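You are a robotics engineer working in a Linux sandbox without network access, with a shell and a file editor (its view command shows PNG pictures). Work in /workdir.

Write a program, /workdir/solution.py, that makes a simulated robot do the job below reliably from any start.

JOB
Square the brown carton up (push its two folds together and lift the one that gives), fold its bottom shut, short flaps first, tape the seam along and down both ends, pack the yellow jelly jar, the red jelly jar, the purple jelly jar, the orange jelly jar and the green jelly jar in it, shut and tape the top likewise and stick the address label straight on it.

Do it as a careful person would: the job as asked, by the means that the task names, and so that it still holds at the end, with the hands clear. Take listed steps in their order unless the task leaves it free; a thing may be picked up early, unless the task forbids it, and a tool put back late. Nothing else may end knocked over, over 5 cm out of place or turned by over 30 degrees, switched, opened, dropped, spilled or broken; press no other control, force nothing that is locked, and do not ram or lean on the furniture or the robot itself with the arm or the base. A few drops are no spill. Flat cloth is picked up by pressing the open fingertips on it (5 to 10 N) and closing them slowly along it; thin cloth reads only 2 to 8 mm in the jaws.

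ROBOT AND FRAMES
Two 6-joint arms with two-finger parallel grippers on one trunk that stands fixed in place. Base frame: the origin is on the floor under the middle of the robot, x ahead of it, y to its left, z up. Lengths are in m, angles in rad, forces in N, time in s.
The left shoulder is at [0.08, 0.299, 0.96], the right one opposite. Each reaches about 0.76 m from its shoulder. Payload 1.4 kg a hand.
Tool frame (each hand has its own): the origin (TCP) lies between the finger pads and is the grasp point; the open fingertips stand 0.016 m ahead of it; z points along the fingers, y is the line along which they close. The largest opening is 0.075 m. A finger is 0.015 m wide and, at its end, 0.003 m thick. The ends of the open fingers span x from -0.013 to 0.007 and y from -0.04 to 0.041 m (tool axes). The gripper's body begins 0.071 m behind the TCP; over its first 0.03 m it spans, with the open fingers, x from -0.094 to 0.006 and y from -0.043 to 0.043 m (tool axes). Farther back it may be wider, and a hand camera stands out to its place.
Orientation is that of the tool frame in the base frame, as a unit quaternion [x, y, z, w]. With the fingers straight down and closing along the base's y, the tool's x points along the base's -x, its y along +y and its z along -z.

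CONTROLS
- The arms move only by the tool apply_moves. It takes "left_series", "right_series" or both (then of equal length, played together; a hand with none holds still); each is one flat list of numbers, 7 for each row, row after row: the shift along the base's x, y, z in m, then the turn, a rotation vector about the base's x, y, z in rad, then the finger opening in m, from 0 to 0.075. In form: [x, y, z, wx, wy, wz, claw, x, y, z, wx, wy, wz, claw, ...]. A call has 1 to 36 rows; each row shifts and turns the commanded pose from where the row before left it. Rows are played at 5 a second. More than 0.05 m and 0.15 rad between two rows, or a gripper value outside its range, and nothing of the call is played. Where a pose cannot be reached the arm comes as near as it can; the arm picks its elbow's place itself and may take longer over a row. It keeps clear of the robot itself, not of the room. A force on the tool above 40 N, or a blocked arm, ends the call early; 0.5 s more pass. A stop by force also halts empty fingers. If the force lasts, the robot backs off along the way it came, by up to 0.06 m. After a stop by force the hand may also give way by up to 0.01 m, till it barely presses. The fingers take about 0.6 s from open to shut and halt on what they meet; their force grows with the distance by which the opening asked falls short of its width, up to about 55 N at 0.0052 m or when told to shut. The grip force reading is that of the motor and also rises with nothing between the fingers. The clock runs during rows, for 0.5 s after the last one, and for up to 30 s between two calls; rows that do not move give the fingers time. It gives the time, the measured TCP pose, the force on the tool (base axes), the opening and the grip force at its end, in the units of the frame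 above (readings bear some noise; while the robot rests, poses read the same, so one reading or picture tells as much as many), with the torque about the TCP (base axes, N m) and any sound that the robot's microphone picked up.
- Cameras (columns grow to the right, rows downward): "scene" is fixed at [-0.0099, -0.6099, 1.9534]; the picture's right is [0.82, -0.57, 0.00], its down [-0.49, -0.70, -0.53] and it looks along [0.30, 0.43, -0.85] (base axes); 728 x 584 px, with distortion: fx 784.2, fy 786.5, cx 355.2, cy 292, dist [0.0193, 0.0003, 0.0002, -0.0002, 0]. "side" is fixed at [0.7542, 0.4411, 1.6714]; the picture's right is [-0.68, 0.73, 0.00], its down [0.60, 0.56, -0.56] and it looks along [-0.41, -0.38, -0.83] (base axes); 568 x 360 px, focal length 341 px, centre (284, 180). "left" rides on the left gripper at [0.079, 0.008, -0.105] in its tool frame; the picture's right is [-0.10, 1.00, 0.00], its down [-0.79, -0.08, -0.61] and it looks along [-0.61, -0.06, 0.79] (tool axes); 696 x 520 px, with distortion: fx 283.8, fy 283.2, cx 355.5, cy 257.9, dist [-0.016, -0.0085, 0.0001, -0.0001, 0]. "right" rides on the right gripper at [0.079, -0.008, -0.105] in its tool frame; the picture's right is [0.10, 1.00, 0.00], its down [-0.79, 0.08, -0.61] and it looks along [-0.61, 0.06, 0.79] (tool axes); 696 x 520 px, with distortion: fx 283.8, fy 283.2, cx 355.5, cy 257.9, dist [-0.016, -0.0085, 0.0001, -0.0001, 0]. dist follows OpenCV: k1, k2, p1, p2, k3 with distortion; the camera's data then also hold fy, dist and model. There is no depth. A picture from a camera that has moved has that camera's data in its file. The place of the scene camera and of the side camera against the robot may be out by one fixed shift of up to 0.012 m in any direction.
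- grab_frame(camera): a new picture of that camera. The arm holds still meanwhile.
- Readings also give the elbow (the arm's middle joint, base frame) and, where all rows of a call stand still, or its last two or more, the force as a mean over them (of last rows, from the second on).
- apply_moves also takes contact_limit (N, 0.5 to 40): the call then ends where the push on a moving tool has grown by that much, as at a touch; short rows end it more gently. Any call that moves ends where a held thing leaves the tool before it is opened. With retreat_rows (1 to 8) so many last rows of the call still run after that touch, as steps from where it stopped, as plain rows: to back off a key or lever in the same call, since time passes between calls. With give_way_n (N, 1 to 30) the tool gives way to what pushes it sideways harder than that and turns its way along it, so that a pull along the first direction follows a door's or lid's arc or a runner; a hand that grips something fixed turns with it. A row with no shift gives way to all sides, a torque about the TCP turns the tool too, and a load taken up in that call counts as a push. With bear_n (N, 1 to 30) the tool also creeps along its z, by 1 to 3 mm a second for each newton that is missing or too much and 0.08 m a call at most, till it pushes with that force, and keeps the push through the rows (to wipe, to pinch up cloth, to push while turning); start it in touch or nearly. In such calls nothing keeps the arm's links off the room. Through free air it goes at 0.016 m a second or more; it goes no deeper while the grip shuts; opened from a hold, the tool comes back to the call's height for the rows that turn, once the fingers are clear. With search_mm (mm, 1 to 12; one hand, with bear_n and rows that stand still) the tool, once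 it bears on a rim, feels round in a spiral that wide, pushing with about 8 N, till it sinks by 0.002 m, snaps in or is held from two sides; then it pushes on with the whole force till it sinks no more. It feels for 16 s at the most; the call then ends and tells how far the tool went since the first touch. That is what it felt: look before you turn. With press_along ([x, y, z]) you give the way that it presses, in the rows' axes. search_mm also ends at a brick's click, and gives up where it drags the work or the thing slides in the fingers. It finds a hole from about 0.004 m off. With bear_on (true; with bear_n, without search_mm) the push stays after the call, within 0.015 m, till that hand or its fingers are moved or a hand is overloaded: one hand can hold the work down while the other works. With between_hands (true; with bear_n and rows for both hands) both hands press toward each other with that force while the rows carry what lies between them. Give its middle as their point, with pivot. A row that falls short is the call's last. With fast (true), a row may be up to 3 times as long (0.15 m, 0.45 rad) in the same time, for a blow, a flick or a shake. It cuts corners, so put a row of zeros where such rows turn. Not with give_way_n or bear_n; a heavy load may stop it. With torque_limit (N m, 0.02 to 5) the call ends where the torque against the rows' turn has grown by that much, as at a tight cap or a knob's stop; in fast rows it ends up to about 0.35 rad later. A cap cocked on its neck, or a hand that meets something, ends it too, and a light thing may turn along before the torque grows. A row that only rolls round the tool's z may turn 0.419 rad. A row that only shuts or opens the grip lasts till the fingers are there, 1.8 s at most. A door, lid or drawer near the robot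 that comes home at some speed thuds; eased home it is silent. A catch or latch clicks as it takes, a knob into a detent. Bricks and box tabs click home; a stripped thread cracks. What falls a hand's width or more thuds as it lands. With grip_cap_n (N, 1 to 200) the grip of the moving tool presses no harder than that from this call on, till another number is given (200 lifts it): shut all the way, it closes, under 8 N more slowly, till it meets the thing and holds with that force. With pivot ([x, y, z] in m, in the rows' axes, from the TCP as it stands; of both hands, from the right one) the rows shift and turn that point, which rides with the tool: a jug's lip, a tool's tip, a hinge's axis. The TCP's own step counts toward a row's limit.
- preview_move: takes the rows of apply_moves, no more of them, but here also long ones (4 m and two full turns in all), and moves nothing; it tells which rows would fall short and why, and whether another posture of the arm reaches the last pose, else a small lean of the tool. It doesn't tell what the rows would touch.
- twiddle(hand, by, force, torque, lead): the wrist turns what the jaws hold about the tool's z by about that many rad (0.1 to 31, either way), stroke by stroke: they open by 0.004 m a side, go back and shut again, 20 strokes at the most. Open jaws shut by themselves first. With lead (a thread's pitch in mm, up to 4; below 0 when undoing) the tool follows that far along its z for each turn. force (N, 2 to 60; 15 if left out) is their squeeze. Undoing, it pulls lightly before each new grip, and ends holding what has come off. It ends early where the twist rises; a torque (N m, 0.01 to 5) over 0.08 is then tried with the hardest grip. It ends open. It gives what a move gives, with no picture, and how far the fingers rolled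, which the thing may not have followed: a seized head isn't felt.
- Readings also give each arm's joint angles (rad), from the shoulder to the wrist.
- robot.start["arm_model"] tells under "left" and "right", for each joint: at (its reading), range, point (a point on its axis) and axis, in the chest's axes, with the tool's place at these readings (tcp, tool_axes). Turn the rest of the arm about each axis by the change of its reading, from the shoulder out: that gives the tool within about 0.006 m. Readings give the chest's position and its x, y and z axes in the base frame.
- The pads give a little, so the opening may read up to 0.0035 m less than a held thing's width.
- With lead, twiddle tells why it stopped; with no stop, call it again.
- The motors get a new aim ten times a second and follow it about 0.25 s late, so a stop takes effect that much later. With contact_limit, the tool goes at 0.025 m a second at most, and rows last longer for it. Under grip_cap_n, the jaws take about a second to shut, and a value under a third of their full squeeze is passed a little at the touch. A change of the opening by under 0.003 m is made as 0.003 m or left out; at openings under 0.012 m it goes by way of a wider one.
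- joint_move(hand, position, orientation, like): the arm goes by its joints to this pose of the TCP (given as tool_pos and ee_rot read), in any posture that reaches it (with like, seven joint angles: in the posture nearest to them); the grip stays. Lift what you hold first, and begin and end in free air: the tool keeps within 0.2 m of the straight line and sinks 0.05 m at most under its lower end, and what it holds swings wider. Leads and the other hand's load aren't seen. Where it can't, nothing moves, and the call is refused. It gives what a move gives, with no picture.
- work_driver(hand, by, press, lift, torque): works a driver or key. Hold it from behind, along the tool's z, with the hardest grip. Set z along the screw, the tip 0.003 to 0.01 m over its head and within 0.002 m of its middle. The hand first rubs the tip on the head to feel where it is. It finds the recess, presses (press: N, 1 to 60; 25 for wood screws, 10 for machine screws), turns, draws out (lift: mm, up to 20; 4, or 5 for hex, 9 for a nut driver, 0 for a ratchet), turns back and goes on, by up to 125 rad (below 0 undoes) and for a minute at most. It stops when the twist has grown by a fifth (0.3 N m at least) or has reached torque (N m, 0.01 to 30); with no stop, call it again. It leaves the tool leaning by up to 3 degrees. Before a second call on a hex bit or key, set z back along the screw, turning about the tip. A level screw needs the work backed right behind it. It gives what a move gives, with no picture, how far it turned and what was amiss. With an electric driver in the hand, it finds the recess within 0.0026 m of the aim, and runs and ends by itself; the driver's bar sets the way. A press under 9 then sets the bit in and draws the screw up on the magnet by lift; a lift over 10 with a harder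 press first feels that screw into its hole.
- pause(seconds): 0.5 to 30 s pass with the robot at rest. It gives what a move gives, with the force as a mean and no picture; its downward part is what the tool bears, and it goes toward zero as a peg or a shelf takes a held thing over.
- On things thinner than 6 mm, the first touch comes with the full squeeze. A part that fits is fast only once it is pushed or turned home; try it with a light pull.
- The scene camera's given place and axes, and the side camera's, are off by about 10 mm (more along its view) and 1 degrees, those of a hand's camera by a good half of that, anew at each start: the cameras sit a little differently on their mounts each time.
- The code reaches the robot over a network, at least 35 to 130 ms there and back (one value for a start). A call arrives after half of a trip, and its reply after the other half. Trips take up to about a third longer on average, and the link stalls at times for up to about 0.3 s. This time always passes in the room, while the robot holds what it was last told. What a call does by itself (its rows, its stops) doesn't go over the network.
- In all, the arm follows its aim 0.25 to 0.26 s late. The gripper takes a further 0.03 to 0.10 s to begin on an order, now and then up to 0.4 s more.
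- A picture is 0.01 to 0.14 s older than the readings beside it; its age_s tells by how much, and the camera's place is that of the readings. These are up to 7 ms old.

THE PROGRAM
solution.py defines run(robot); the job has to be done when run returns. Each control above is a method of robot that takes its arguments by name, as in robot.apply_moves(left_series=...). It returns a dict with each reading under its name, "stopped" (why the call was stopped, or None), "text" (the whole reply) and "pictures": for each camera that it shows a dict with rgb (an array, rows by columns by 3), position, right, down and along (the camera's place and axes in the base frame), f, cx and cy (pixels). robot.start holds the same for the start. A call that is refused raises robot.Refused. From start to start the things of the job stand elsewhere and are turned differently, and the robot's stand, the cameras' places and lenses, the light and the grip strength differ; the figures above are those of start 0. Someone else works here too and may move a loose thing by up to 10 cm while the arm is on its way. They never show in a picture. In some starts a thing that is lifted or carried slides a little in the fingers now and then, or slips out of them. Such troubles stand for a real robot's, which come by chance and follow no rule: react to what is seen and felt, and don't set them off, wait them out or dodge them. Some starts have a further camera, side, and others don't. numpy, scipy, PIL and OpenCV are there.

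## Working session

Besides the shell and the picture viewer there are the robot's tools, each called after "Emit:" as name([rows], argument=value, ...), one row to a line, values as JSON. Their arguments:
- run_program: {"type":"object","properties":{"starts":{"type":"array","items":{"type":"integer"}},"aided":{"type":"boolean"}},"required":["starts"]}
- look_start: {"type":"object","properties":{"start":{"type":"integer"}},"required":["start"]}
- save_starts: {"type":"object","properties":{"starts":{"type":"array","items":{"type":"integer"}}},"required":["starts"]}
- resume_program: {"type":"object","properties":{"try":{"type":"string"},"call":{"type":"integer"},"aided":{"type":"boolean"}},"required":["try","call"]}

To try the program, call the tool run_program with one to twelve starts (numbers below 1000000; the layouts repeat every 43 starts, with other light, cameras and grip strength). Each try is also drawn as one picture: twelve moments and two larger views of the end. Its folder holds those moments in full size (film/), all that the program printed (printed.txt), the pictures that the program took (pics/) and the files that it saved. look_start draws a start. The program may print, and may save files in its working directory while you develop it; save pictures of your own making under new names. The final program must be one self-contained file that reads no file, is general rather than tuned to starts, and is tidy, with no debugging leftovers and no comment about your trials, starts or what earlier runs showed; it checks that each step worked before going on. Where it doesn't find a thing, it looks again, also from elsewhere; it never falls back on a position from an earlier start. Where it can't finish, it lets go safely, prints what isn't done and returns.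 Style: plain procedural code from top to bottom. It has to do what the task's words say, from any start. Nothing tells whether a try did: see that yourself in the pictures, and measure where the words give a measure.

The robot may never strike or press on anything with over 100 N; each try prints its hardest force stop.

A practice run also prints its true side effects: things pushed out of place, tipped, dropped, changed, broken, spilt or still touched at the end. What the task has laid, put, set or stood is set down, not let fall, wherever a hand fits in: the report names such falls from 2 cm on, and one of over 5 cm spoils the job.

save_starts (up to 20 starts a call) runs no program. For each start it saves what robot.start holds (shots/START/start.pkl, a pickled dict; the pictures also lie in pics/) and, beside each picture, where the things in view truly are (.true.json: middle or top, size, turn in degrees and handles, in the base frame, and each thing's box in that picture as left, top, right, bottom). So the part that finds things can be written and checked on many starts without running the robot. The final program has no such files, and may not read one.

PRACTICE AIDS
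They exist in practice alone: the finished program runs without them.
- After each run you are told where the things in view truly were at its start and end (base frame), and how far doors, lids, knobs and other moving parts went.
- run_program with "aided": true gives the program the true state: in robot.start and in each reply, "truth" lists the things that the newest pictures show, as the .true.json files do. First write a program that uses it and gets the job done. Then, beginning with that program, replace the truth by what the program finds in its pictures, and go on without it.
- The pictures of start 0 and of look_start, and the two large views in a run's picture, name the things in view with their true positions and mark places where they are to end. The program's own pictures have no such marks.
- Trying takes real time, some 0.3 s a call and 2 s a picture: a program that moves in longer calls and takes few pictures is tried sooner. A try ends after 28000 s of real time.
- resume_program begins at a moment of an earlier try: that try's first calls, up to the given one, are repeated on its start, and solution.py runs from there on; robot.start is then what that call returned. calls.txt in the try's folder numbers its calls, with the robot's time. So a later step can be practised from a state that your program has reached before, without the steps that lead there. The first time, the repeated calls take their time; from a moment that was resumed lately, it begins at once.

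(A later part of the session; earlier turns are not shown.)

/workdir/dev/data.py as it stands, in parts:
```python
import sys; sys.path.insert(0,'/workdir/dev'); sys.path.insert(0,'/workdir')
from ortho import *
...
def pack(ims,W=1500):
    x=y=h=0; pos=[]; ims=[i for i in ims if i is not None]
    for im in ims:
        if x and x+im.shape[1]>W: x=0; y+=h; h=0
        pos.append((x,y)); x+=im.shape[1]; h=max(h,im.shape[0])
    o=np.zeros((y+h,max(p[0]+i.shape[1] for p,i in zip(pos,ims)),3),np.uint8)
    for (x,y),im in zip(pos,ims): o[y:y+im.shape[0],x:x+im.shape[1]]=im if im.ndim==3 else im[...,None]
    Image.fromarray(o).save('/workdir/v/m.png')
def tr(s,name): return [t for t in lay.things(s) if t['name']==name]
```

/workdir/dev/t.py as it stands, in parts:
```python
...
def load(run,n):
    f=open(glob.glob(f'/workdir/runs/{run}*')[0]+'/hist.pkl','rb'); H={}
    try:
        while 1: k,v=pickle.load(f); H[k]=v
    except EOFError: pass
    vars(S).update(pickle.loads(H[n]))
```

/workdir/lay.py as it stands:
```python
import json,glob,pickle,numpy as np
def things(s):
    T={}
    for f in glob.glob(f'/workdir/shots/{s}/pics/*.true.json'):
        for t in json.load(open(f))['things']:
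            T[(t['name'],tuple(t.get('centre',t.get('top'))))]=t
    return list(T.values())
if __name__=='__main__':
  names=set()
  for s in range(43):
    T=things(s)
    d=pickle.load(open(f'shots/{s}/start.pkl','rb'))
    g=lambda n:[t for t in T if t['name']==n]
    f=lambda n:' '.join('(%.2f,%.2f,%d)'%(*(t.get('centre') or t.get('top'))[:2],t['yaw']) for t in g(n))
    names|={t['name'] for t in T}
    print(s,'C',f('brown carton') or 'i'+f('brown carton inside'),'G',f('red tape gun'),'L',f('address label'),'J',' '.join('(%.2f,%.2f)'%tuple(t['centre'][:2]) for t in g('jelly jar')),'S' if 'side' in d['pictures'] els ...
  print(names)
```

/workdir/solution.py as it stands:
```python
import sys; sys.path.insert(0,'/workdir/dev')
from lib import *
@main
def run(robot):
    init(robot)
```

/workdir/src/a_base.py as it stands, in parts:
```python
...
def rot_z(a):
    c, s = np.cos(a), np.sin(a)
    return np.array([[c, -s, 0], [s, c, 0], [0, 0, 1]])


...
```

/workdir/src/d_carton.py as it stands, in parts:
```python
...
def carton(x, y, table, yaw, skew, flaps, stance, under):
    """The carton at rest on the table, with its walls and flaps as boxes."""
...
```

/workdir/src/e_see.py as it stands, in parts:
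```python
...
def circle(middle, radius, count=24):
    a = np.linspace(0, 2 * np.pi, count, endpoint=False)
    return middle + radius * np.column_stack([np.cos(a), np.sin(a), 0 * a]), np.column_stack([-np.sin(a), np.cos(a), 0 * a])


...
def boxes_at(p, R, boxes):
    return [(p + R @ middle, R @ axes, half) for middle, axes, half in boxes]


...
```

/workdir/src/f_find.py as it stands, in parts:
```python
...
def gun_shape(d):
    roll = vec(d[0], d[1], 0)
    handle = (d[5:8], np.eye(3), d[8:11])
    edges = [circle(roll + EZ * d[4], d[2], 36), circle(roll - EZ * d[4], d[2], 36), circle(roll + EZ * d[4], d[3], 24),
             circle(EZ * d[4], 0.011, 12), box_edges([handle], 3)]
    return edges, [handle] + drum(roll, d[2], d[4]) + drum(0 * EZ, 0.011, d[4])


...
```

```bash
cd /workdir && for r in 020 030 032 036 038 042 043 045 049 050; do echo "### $r"; tail -n +4 runs/$r*/solution.py; done
```

```text
### 020
def run(robot):
    init(robot)
    RL=pointing(0,33,-90); RR=pointing(90,42,-90)
    move_both({L:[pose(L,vec(0.30,0.12,0.88),RL,0.0)],R_:[pose(R_,vec(0.33,-0.22,0.88),RR,0.0)]})
    move_both({L:[pose(L,tip([0.308,0.07,T+0.008],RL))],R_:[pose(R_,tip([0.335,-0.19,T+0.005],RR))]},speed=0.1); settle(L,R_)
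    go(L,tip([0.325,0.07,T+0.008],RL),speed=0.02)
    go(L,tip([0.325,0.07,T+0.004],RL),speed=0.02); go(L,push=vec(3,0,-20)); grab(L)
    go(R_,tip([0.335,-0.168,T+0.003],RR),speed=0.02)
    move_both({R_:[pose(R_,push=vec(0,8,-2))],L:[pose(L,push=vec(3,-4,-20))]})
    for a in (6,12,20,30,40,50):
        go(R_,tip([0.335,-0.021-0.145*np.cos(rad(a)),T-0.003+0.145*np.sin(rad(a))],RR),push=vec(0,8,0),speed=0.03)
    grab('side'); grab(L); grab(R_)
    go(R_,push=NO_PUSH)
    shift(R_,[0,-0.06,0],speed=0.03);  grab('side'); show([L])
### 030
def run(robot):
    init(robot,'020',15)
    RR=S.aim[R_][1]; D.quiet=True
    def arc(a,f): go(R_,tip([0.335,-0.021-0.145*np.cos(rad(a)),T-0.006+0.145*np.sin(rad(a))],RR),push=vec(0,f,0),speed=0.08)
    for a in (65,80,95,105,115): arc(a,5)
    for a,f in ((100,2),(85,0),(70,0),(50,0)): arc(a,f)
    D.quiet=False
    go(R_,vec(0.33,-0.22,0.87))
    RR=pointing(70,78,90); RL=pointing(-50,55,-90)
    go(L,push=NO_PUSH); shift(L,vec(-0.01,0,0.01))
    move_both({R_:[pose(R_,vec(0.36,-0.22,0.88),pointing(60,60,0)),pose(R_,tip([0.36,-0.18,T+0.07],RR),RR)],L:[pose(L,tip([0.31,0.09,T+0.015],RL),RL)]})
    go(L,tip([0.335,0.08,T+0.008],RL),speed=0.05); go(L,tip([0.335,0.08,T+0.004],RL),push=vec(0,-3,-18)); grab('side')
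    for a in (40,55,70,85,92):
        go(R_,tip([0.368,-0.03-0.11*np.cos(rad(a)),T+0.11*np.sin(rad(a))],RR),push=vec(0,3.5,0),speed=0.05)
    grab('side'); grab('scene'); grab(R_); grab(L)
### 032
def run(robot):
    init(robot,'030',27)
    G=pointing(40,90,90); R=rot_y(rad(30))@G; p=vec(0.337,-0.04,T+0.1115)
    move_both({L:[pose(L,vec(0.285,0.07,0.775)),pose(L,vec(0.26,0.15,0.82)),pose(L,vec(0.27,0.28,0.93))],R_:[pose(R_,vec(0.29,-0.25,0.93))]})
    move_both({L:swing(L,pose(L,vec(0.33,0.25,0.98),pointing(-40,35,0),0.075)),R_:swing(R_,pose(R_,vec(0.28,-0.16,0.91),R,0.05))}); go(R_,p-R[:,2]*0.05)
    go(R_,p,speed=0.08); grab(R_)
    move(R_,pose(R_,p+vec(0,0,0.01),claw=0.0),pose(R_,p+vec(0,0,0.025),claw=0.0),speed=0.03); grab('side')
    path=[]
    for k,(a,x,z) in enumerate(((35,0.38,0.235),(50,0.41,0.27),(70,0.45,0.28),(90,0.48,0.27))):
        path.append(pose(R_,vec(x,-0.04,T+z),rot_z(rad(-10*k))@rot_y(rad(a))@G))
    move(R_,*path,speed=0.1); grab('side')
    A=rot_z(rad(-40)); c=vec(0.43,0,T)
    go(R_,c+A@vec(0.077,-0.019,0.245),A@rot_y(rad(90))@G,speed=0.08)
    go(R_,c+A@vec(0.077,-0.019,0.232),speed=0.03); grab('side'); grab('scene'); grab(L)
    log([t for t in S.reply['truth'] if 'carton' in t['name'] and 'now' not in t])
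### 036
def run(robot):
    init(robot,'032',38)
    S.c=vec(0.425,0.003,T+0.177); S.A=rot_z(rad(-132))
    R=cR(0,25,90)
    def sq(th,s=0.06,off=0.008,f=0): a=rad(th); return tp(L,-0.11-s*np.cos(a)-off*np.sin(a),0.075-s*np.sin(a)+off*np.cos(a),0.05,R,0.0,S.A@vec(np.sin(a),-np.cos(a),0)*f)
    move(L,*swing(L,sq(52,off=0.06)))
    move(L,sq(55,f=1),sq(75,f=3),sq(90,f=4),speed=0.05)
    for b in (30,60,90): move(L,flap(L,'l',b-15,0.055,0.018,R),flap(L,'l',b,0.055,0.018,R),speed=0.05); log(inf(L))
    u,w,z=inf(L); move(L,tp(L,u,w,-0.002,R,push=-5*EZ)); log(inf(L))
    go(R_,claw=0.03); p,Q=S.aim[R_][:2]; go(R_,p+EZ*0.012-Q[:,2]*0.01,speed=0.05); shift(R_,-Q[:,2]*0.05); grab('side')
    retruth()
    Q=cR(90,50,0)
    move(R_,tp(R_,0.15,0.03,0.12,Q,0.0),tp(R_,0.15,0.0,0.06,Q,0.0))
    go(R_,claw=0.0)
    move(R_,flap(R_,'r',0,0.055,0,Q,0,off=0.02))
    for b in (30,60,100): move(R_,flap(R_,'r',b-15,0.05,0,Q),flap(R_,'r',b,0.045,0,Q),speed=0.05); log(inf(R_))
    grab('side'); grab(R_); grab(L)
### 038
def run(robot):
    init(robot,'036',48)
    retruth()
    R=cR(0,25,90)
    move(L,tp(L,-0.07,0.02,0.012,R,push=-1*EZ),tp(L,-0.085,0.0,0.008,cR(0,25,45),push=-2*EZ),tp(L,-0.092,0.0,0.004,cR(0,25,0),push=-3*EZ),tp(L,-0.092,0.0,-0.003,cR(0,25,0),push=-8*EZ),speed=0.03); log(inf(L))
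    retruth()
    Q=cR(90,50,0)
    move(R_,tp(R_,0.15,0.03,0.12,Q,0.0),tp(R_,0.15,0.0,0.06,Q,0.0))
    move(R_,flap(R_,'r',0,0.062,0,Q,0,off=0.02))
    for b in (15,30,60,100): move(R_,flap(R_,'r',b-15,0.062,0,Q,f=3),flap(R_,'r',b,0.06 if b<70 else 0.045,0,Q,f=3),speed=0.05); log(inf(R_))
    grab('side'); grab(R_); grab(L)
### 042
def run(robot):
    init(robot,'038',55)
    retruth()
    Q=cR(90,55,0); R=cR(0,25,0)
    move(R_,flap(R_,'r',55,0.04,0,Q,f=0,off=0.015),flap(R_,'r',55,0.028,0,Q,f=0,off=0.012),flap(R_,'r',80,0.028,0,Q,f=4),flap(R_,'r',100,0.028,0,Q,f=7),speed=0.03); log(inf(R_))
    move(L,flap(L,'l',50,0.04,0,R,f=0,off=0.02),tp(L,-0.085,-0.015,0.06,R),speed=0.05)
    retruth()
    sh=(0.039,0,0)
    move(L,flap(L,'l',45,0.068,-0.015,R,f=0,off=0.02,claw=0.075,shift=sh),speed=0.05)
    for b in (70,97): move(L,flap(L,'l',b-15,0.068,-0.015,R,f=1,shift=sh),flap(L,'l',b,0.07,-0.015,R,f=2,shift=sh),speed=0.04); log(inf(L))
    move(L,tp(L,0,-0.015,-0.012,R,push=-5*EZ))
    move(R_,tp(R_,0.10,0,0.02,Q,push=0*EZ),tp(R_,0.13,0,0.04,Q),speed=0.05); log(inf(L)); grab('side'); grab(R_)
    retruth()
    move(R_,tp(R_,0.14,0.02,0.09,Q),tp(R_,0.14,0.115,0.09,Q),tp(R_,0.09,0.115,0.07,Q),flap(R_,'b',-8,0.055,0.09,Q,f=0,off=0.02),speed=0.1)
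    for b,o in ((10,0.014),(25,0.01),(50,0.006),(80,0.006)): move(R_,flap(R_,'b',b-8,0.055,0.09,Q,f=3,fr=3*np.cos(rad(b)),off=o),flap(R_,'b',b,0.055,0.09,Q,f=4,fr=3*np.cos(rad(b)),off=o),speed=0.04); log(inf(R_))
    grab('side')
### 043
def run(robot):
    init(robot,'042',56)
    Q=cR(90,55,0); R=cR(0,25,0); W=-0.028
    move(L,flap(L,'l',50,0.04,0,R,f=0,off=0.02),tp(L,-0.085,-0.015,0.06,R),speed=0.05)
    sh=(0.039,0,0)
    move(L,flap(L,'l',45,0.068,W,R,f=0,off=0.02,claw=0.075,shift=sh),speed=0.05)
    for b in (70,90): move(L,flap(L,'l',b-15,0.068,W,R,f=1,shift=sh),flap(L,'l',b,0.07,W,R,f=2,shift=sh),speed=0.04)
    move(L,tp(L,0,W,-0.005,R,push=-4*EZ))
    move(R_,tp(R_,0.10,0,0.02,Q),tp(R_,0.13,0,0.04,Q),speed=0.05); both()
    retruth(); U=0.075
    move(R_,tp(R_,0.14,0.02,0.09,Q),tp(R_,0.14,0.12,0.09,Q),tp(R_,U,0.115,0.07,Q),flap(R_,'b',-8,0.06,U,Q,f=0,off=0.02),speed=0.1)
    for b,o in ((10,0.012),(25,0.009),(40,0.006),(55,0.006)):
        move_both({R_:[flap(R_,'b',a,0.062,U,Q,f=3.5,fr=1.5,off=o) for a in (b-8,b)],L:[tp(L,0,W,-0.005,R,push=cv(0,2.5*np.cos(rad(b)),-4))]},speed=0.04); both()
    grab('side')
    move_both({R_:[flap(R_,'b',a,0.06,U,Q,f=4,fr=4*np.cos(rad(a))) for a in (58,75,90)],L:[tp(L,0,W,0.01,R),tp(L,0,W-0.02,0.05,R),tp(L,0,W-0.04,0.10,R)]},speed=0.04); both()
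    grab('side')
### 045
def run(robot):
    init(robot,'043',62)
    retruth()
    Q=cR(90,70,0); R=cR(0,25,0); W=-0.028
    g=pose(R_,cf(0.088,0.078,0.052),Q,0.04,NO_PUSH)
    move(R_,tp(R_,0.15,0.02,0.06,Q,0.04),pose(R_,g[0]-Q[:,2]*0.06,Q,0.04),g,speed=0.08); grab(R_)
    go(R_,claw=0.0); move(R_,pose(R_)); g=pose(R_,*where(R_)); both()
    u=S.A[:,0]
    for b in (15,30,45,60):
        move(R_,about(g,cf(0,0.075,0),u*rad(b),np.r_[-2*EZ,u*(0.35-0.1*np.sin(rad(b)))]),speed=0.04); both()
    grab('side')
    move(L,tp(L,0,W,0.01,R),tp(L,0,W-0.02,0.05,R),tp(L,0,W-0.04,0.10,R),speed=0.05); both()
    grab('side'); grab(L)
### 049
def run(robot):
    init(robot,'045',69)
    U=-0.01; u=S.A[:,0]; R=cR(0,25,0); W=-0.028
    hold=S.aim[R_]
    move(L,tp(L,0,W,0.01,R),tp(L,0,W-0.02,0.05,R),tp(L,0,W-0.04,0.10,R),speed=0.05); both()
    R=cR(0,22,-90)
    move(L,straddle(L,U,-0.095,0.105,0.075,R),straddle(L,U,-0.095,0.058,0.075,R),speed=0.1); settle(L); both()
    for b,f,t,o in ((0,1,20,.075),(10,4,18,.075),(20,5.5,16,.075),(30,6,14,.075),(40,6,12,.075),(48,6,10,.075)):
        out=cv(0,-np.cos(rad(b)),np.sin(rad(b))); F=-out*f
        w=straddle(L,U,*arc(b,0.058),o,cR(0,t,-90),F)
        Fh=F*[1,1,0]; lever=cf(U,*arc(b))-(hold[0]+hold[1]@TIP)
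        pr=hold[3]+np.r_[-Fh,-np.cross(lever*[1,1,0],Fh)]
        move_both({L:[w],R_:[pose(R_,push=pr)]},speed=0.04)
    both(); grab('side')
    def roof(b,t,f,r=0.056):
        wn,z=arc(b,r); return straddle(L,U,wn,z,-2*wn,cR(0,t,-90),cv(0,0,-f))
    move_both({L:[roof(50,7,8)],R_:[pose(R_,push=NO_PUSH)]},speed=0.04); both()
    go(R_,claw=0.014); shift(R_,cv(0.05,0,0.012),speed=0.06); both()
    for b,t,f in ((60,5,10),(70,4,12),(80,3,13),(90,3,14)):
        move(L,roof(b,t,f),speed=0.04); both()
    shift(R_,cv(0.03,0,0.05)); 
    grab('side')
### 050
def run(robot):
    init(robot,'049',78)
    U=-0.01; u=S.A[:,0]
    move_both({L:[tp(L,U,0,0.042,cR(0,7,-90),0.075,cv(0,1.5,-12))],R_:[pose(R_,push=NO_PUSH)]},speed=0.04); both()
    go(R_,claw=0.014); shift(R_,cv(0.05,0,0.012),speed=0.06); both()
    o=0.075
    for z,t,f in ((0.035,5,14),(0.025,4,15),(0.015,3,16),(0.005,3,16),(0.004,3,16)):
        zm=inf(L)[2]; o=min(o,2*(0.075-np.sqrt(max(0.05**2-(zm-0.004)**2,0))))
        move(L,tp(L,U,0,z,cR(0,t,-90),o,cv(0,0,-f)),speed=0.04); both()
    shift(R_,cv(0.03,0,0.05)); 
    grab('side')
```

```bash
cd /workdir && for r in 092 095 096 098 099 100 101; do echo "### $r"; tail -n +4 runs/$r*/solution.py; done
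```

```text
### 092
def run(robot):
    init(robot,'050',87); D.quiet=True
    move(L,tp(L,-0.01,0,0.03,cR(0,5,-90),0.06,cv(0,0,-6)),tp(L,-0.01,0,0.065,cR(0,9,-90),0.075),tp(L,-0.065,0,0.065,cR(0,12,-90),0.075),speed=0.06); settle(L)
    roof(-0.065,steps=((0.042,10,12),(0.035,9,14),(0.025,8,15),(0.015,7,16),(0.005,7,16),(0.004,7,15))); both()
    getgun2(); grab('scene'); retruth(); u=S.A[:,0]
    G=gun_axes(-u,EZ,118)
    move(R_,*swing(R_,hpose(R_,cf(0.17,0,0.0),G)),hpose(R_,cf(0.145,0,-0.042),G)); settle(R_); hst(R_,'hover'); grab(R_)
    b=np.zeros(3); r=lambda *p,**k: rollers(R_,p,b,-u,L,**k)
    r((0.125,-0.042,118,0,0),tag='touch')
    r((0.124,-0.042,118,-5,0),tag='press')
    r((0.124,-0.03,118,-5,0),tag='up'); r((0.124,-0.018,118,-5,0),tag='up'); r((0.124,-0.006,118,-4,0),tag='up')
    r((0.121,0.008,120,-1.5,-1.5),(0.11,0.0145,120,0,-2),tag='corner')
    r((0.105,0.0145,120,0,-4),tag='top')
    for x in (0.08,0.05,0.02): r((x,0.0145,120,0,-4),tag='top')
    grab('scene')
    r((0.02,0.0145,126,0,-4),tag='tilt'); r((0.02,0.0145,132,0,-4),tag='tilt'); r((0.02,0.03,132,0,0),tag='lift'); r((0.08,0.05,130,0,0),tag='back')
    grab('scene'); log(tsum())
### 095
def run(robot):
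    init(robot,'092',106); D.quiet=True; u=S.A[:,0]; droop(R_,3.3)
    strip(R_,1,0.02)
    move(L,pose(L,push=NO_PUSH),tp(L,-0.065,0,0.06,S.aim[L][1]),speed=0.05)
    move(L,*swing(L,pose(L,vec(0.33,0.3,1.05),pointing(-40,45,0),0.06)))
    grab('scene'); log(tsum())
    handover(R_,L); grab('scene'); retruth(); u=S.A[:,0]
    G=gun_axes(u,EZ,115)
    move(L,*swing(L,hpose(L,cf(-0.16,0,0.06),G)),hpose(L,cf(-0.15,0,-0.04),G)); hst(L,'hover')
    Q=cR(90,35,0)
    move(R_,*swing(R_,tp(R_,0.075,0,0.06,Q,0.04))); grab(R_); move(R_,tp(R_,0.075,0,0.008,Q),tp(R_,0.075,0,0.004,Q,0.04,cv(0,0,-16)),speed=0.05)
    strip(L,-1,-0.04,115)
    move(R_,pose(R_,push=NO_PUSH),tp(R_,0.085,0,0.06,Q),tp(R_,0.16,0,0.16,Q),speed=0.08); grab(R_); grab('scene'); grab('side')
### 096
def run(robot):
    init(robot,'095',166); D.quiet=True
    move(R_,*swing(R_,pose(R_,vec(0.33,-0.3,1.05),pointing(40,45,0),0.06)))
    handover(L,R_); move(L,*swing(L,pose(L,vec(0.36,0.3,1.0),pointing(-40,45,0),0.0))); putgun(); grab('scene'); log(tgun()); retruth(); D.quiet=False
    g={L:sqgrip(L,80,40,90),R_:sqgrip(R_,76,40,270)}; c=cf(0,0,-0.05); A=S.A
    pre=squeeze(c+EZ*0.06,A,g,gap=0.04); move_both({h:swing(h,pre[h]) for h in HANDS})
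    move_both(paths(squeeze(c,A,g,gap=0.02)),speed=0.1); settle(L,R_)
    move_both(paths(squeeze(c,A,g),squeeze(c,A,g,7),squeeze(c,A,g,7)),speed=0.04); grab('scene')
    st=lambda a,x,y,z,az,f=7,gap=0: squeeze(vec(x,y,T+z),rot_z(rad(az))@rot_x(-rad(a)),g,f,gap)
    az=np.degrees(np.arctan2(A[1,0],A[0,0]))
    move_both(paths(st(0,c[0],c[1],0.18,az)),speed=0.06)
    move_both(paths(st(22,0.44,0.02,0.2,(az-100)/2),st(45,0.44,0,0.2,-100)),speed=0.06); grab('scene')
    move_both(paths(st(68,0.43,0,0.19,-92),st(90,0.435,0,0.15,-90)),speed=0.06); grab('scene')
    move_both(paths(st(90,0.435,0,0.078,-90)),speed=0.05)
    move_both(paths(st(90,0.435,0,0.078,-90,0),st(90,0.435,0,0.078,-90,0,0.02),st(90,0.435,0,0.16,-90,0,0.04)),speed=0.05); grab('scene'); grab('side')
### 098
def run(robot):
    init(robot,'097',207); D.quiet=False; S.table=T
    A=rot_z(rad(-81+2.1+90)); c=t2m((0.425,-0.008,0.895))
    S.box=SimpleNamespace(middle=c+A@vec(-0.0505,0,-0.0768),axes=np.column_stack([-A[:,1],EZ,-A[:,0]]),skew=90,flaps=[0]*4,under=90)
    G=pointing(30,90,90); a0=22; R=A@rot_y(rad(a0))@G; p=c+A@vec(-0.108,-0.015,0)
    travel(R_,pose(R_,p-R[:,2]*0.045,R,0.06)); settle(R_); go(R_,p,speed=0.08); grab(R_)
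    move(R_,pose(R_,p+vec(0,0,0.005),claw=0.0),pose(R_,p+vec(0,0,0.015),claw=0.0),speed=0.03)
    B=rot_z(rad(-36)); goal=vec(0.44,0.03,T)+B@vec(0.077,-0.015,0.159)
    path=[pose(R_,vec(x,-0.04,T+z),rot_z(rad(yaw))@rot_y(rad(a))@G) for a,x,z,yaw in ((30,0.36,0.23,5),(45,0.40,0.25,-8),(70,0.44,0.24,-22))]
    move(R_,*path,pose(R_,goal+EZ*0.04,B@rot_y(rad(90))@G),speed=0.1); grab('side')
    go(R_,goal+EZ*0.015); settle(R_); go(R_,goal-EZ*0.002,speed=0.03); move(R_,*[pose(R_,claw=0.03)]*3); shift(R_,-S.aim[R_][1][:,2]*0.05,speed=0.08)
    grab('side'); grab('scene'); grab(L)
### 099
    t=truth('address label'); log('   label',t and (t[0]['centre'],t[0]['size'],t[0]['yaw'],t[0]['tilt'],t[0]['foot_top_z']))
@main
def run(robot):
    init(robot,'096',186); D.quiet=False; S.table=T
    S.box=SimpleNamespace(middle=S.c,axes=S.A,skew=90,flaps=[90]*4,under=0)
    c=t2m((0.54,0.305,0.815)); d=azv(2.1); tips=c-d*(0.057-0.014)
    R=pointing(2,58,90); p=tips-R@TIP
    travel(L,pose(L,p-R[:,2]*0.07,R,0.03)); settle(L); grab(L); grab('side')
    go(L,p-d*0.03,speed=0.06); settle(L); grab(L); go(L,p,speed=0.04); settle(L); grab(L)
    go(L,claw=0.0); move(L,pose(L),pose(L)); grab(L); tl()
    shift(L,vec(-0.01,0,0.015),speed=0.03); grab(L); tl()
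    shift(L,vec(-0.02,0,0.04),speed=0.03); grab(L); tl(); grab('side')
    shift(L,vec(-0.02,0,0.06),speed=0.04); grab(L); tl(); grab('side')
### 100
    t=truth('address label'); log('   label',t and (t[0]['centre'],t[0]['yaw'],t[0]['tilt'],t[0]['foot_top_z']))
@main
def run(robot):
    init(robot,'099',206); D.quiet=False; S.table=T; retruth()
    d=azv(-13); R=pointing(-13,68,90); end=cf(-0.02,0.055,0.004)
    def at(a,up=0): return pose(L,end+EZ*up-d*0.1*np.cos(rad(a))+EZ*0.1*np.sin(rad(a))-R@TIP,R,0.0)
    shift(L,EZ*0.12); travel(L,at(34,0.03)); settle(L); grab(L); tl()
    move(L,at(34),at(25),speed=0.04); grab(L); tl()
    move(L,at(15),at(6),speed=0.04); settle(L); grab(L); tl(); grab('side')
    go(L,claw=0.012); move(L,pose(L),pose(L)); grab(L); tl()
    shift(L,-d*0.03+EZ*0.005,speed=0.03); grab(L); tl()
    shift(L,-d*0.03+EZ*0.04,speed=0.03); grab(L); tl(); grab('side')
### 101
    t=truth('address label'); log('   label',t and (t[0]['centre'],t[0]['yaw'],t[0]['tilt'],t[0]['foot_top_z']))
@main
def run(robot):
    init(robot,'100',215); D.quiet=False; S.table=T
    S.box.middle=S.c
    d=azv(-13); end=cf(-0.02,0.055,0.006); R=pointing(50,35,0)
    def at(s,up=0,f=0): return pose(R_,end-d*s+EZ*up-R@TIP,R,0.0,-EZ*f)
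    travel(R_,at(0.02,0.04)); settle(R_); move(R_,at(0.02),at(0.02,0,6),speed=0.04); tl()
    move(R_,at(0.05,0,6),at(0.05,0,12),speed=0.04); tl(); grab(L)
    go(L,claw=0.012); move(L,pose(L),pose(L)); tl()
    for i in range(4): shift(L,-d*0.012,speed=0.03); tl()
    grab(L); shift(L,-d*0.03+EZ*0.03,speed=0.03); grab(L); tl(); grab('side')
    move(R_,at(0.05,0,5),at(0.108,0,5),speed=0.04); tl(); grab(L); move(R_,at(0.108,0.05)); tl(); grab(L); grab(R_)
```

View /workdir/start0/pics/000_scene.png

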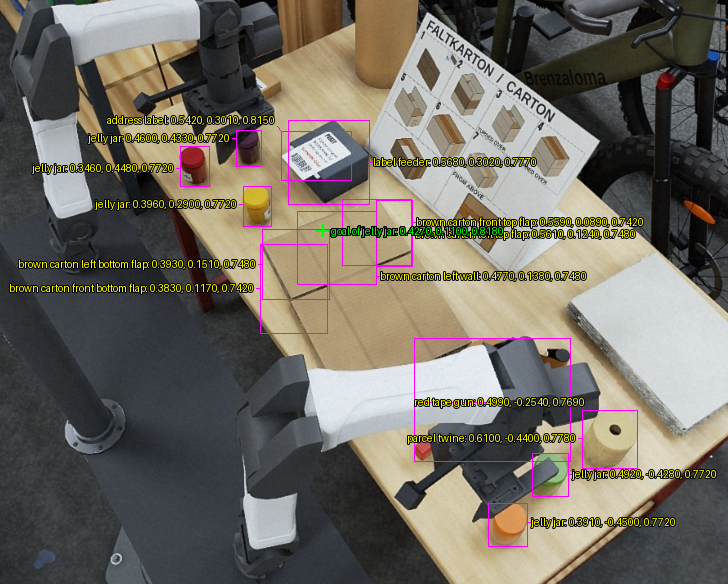

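```bash
cd /workdir && cat > dev/layouts.py <<'E'
import sys; sys.path.insert(0,'/workdir/dev')
from data import *
TAB=0.734
def layout(s):
    g=lambda n:tr(s,n)
    c=(g('brown carton') or g('brown carton inside'))[0]; b=carton(0,0,TAB,c['yaw'],2,[0]*4,LYING,0); o=vec(*c['centre'][:2])-b.boxes[6][0][:2]
    b=carton(*o,TAB,c['yaw'],2,[0]*4,LYING,0)
    t=g('red tape gun')[0]; G=rot_z(rad(t['yaw'])); gun=(vec(*t['centre'][:2],TAB+0.03)-G@vec(-0.131,0.04,0),G)
    l=g('address label')[0]; return b,gun,l,[vec(*j['centre'][:2],TAB) for j in g('jelly jar')]
if __name__=='__main__':
    ims=[]; k=260
    P=lambda p:(int((0.62-p[1])*k),int((0.78-p[0])*k))
    def rect(im,m,A,h,col):
        cv2.polylines(im,[cv2.convexHull(np.array([P(m+A@(c*h)) for c in CORNERS]))],True,col,1)
    names={}
    for s in range(43):
        im=np.full((int(0.56*k),int(1.24*k),3),255,np.uint8)
        try: b,gun,l,J=layout(s)
        except Exception as e: print(s,repr(e)); continue
        for bx in b.boxes: rect(im,*bx,(150,100,30))
        for bx in boxes_at(*gun,gun_shape(GUN_DIMS)[1]): rect(im,*bx,(255,0,0))
        for j in J: cv2.circle(im,P(j),6,(0,150,0),-1)
        for t in lay.things(s):
            n=t['name']
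            if 'carton' in n or 'jar' in n or 'gun' in n or 'size' not in t: continue
            names.setdefault(n,[]).append(t['size']); rect(im,vec(*(t.get('centre') or t['top'])),rot_z(rad(t['yaw'])),vec(*t['size'])/2,(0,0,255) if 'label' in n else (120,120,120))
        rect(im,vec(0.425,0.02,0),rot_z(rad(-126)),vec(0.11,0.075,0),(255,0,255))
        cv2.putText(im,str(s),(2,12),0,0.45,(0,0,0)); im[-1]=0; im[:,-1]=0; ims.append(im)
    pack(ims,1620); print({n:(len(v),np.max(v,0)) for n,v in names.items()})
E
python3 dev/layouts.py; python3 -c "
import lay
print(lay.things(17)[0]); print([t for t in lay.things(17) if 'gun' in t['name'] or 'label' in t['name']])
import pickle
print({tuple(pickle.load(open(f'shots/{s}/start.pkl','rb'))['pictures']['scene']['position'].round(1)) for s in range(43)})"
```

```text
2 IndexError('list index out of range')
6 KeyError('centre')
24 KeyError('centre')
38 KeyError('centre')
40 IndexError('list index out of range')
42 IndexError('list index out of range')
{'address label': (37, array([0.076, 0.114, 0.   ])), 'label feeder': (10, array([0.12 , 0.118, 0.075])), 'parcel twine': (22, array([0.068, 0.068, 0.075])), 'gift tag box': (21, array([0.06, 0.09, 0.03]))}
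{'name': 'brown carton', 'centre': [0.445, 0.085, 0.742], 'size': [0.22, 0.101, 0.004], 'yaw': -90.0, 'tilt': 0, 'foot_top_z': [0.74, 0.743], 'box': [69, 283, 190, 321]}
[{'name': 'address label', 'centre': [0.54, 0.305, 0.815], 'size': [0.076, 0.114, 0.0], 'yaw': -90.0, 'tilt': 0, 'foot_top_z': [0.814, 0.816], 'box': [281, 381, 287, 390]}, {'name': 'red tape gun', 'centre': [0.489, -0.303, 0.769], 'size': [0.307, 0.125, 0.058], 'yaw': 5.0, 'tilt': 0, 'foot_top_z': [0.74, 0.798], 'handles': [[0.397, -0.328, 0.769]], 'box': [-34, 341, 12, 416]}, {'name': 'label feeder', 'centre': [0.566, 0.305, 0.777], 'size': [0.12, 0.118, 0.075], 'yaw': -90.0, 'tilt': 0, 'foot_top_z': [0.74, 0.815], 'box': [281, 323, 307, 396]}]
{(np.float64(0.3), np.float64(-0.6), np.float64(1.7)), (np.float64(0.8), np.float64(-0.7), np.float64(1.6)), (np.float64(0.3), np.float64(-0.7), np.float64(1.6)), (np.float64(0.0), np.float64(-1.1), np.float64(2.1)), (np.float64(0.2), np.float64(0.8), np.float64(1.5)), (np.float64(0.8), np.float64(-0.7), np.float64(1.5)), (np.float64(1.0), np.float64(0.3), np.float64(1.6)), (np.float64(0.4), np.float64(0.8), np.float64(1.4)), (np.float64(0.2), np.float64(0.6), np.float64(1.7)), (np.float64(-0.0), np.float64(-0.9), np.float64(2.3)), (np.float64(1.2), np.float64(0.5), np.float64(1.4)), (np.float64(0.2), np.float64(-0.5), np.float64(1.7)), (np.float64(0.1), np.float64(0.6), np.float64(1.6)), (np.float64(0.6), np.float64(1.1), np.float64(1.6)), (np.float64(-0.0), np.float64(-0.7), np.float64(2.0)), (np.float64(0.2), np.float64(0.6), np.float64(1.6)), (np.float64(0.2), np.float64(0.7), np.float64(1.7)), (np.float64(0.2), np.float64(-0.7), np.float64(1.7)), (np.float64(0.1), np.float64(-0.7), np.float64(2.0)), (np.float64(0.3), np.float64(0.6), np.float64(1.6)), (np.float64(1.1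), np.float64(0.4), np.float64(1.5)), (np.float64(0.4), np.float64(0.9), np.float64(1.4)), (np.float64(0.1), np.float64(0.5), np.float64(1.7)), (np.float64(-0.0), np.float64(-0.6), np.float64(2.0)), (np.float64(1.2), np.float64(-0.2), np.float64(1.5)), (np.float64(0.2), np.float64(0.5), np.float64(1.7)), (np.float64(0.0), np.float64(0.3), np.float64(1.7)), (np.float64(0.1), np.float64(-0.6), np.float64(1.7)), (np.float64(0.2), np.float64(-0.6), np.float64(1.7)), (np.float64(0.8), np.float64(0.5), np.float64(1.7)), (np.float64(-0.0), np.float64(-0.7), np.float64(1.9)), (np.float64(0.1), np.float64(0.7), np.float64(1.5)), (np.float64(0.3), np.float64(0.5), np.float64(1.7)), (np.float64(0.1), np.float64(-0.8), np.float64(1.9)), (np.float64(0.3), np.float64(0.7), np.float64(1.6))}
```

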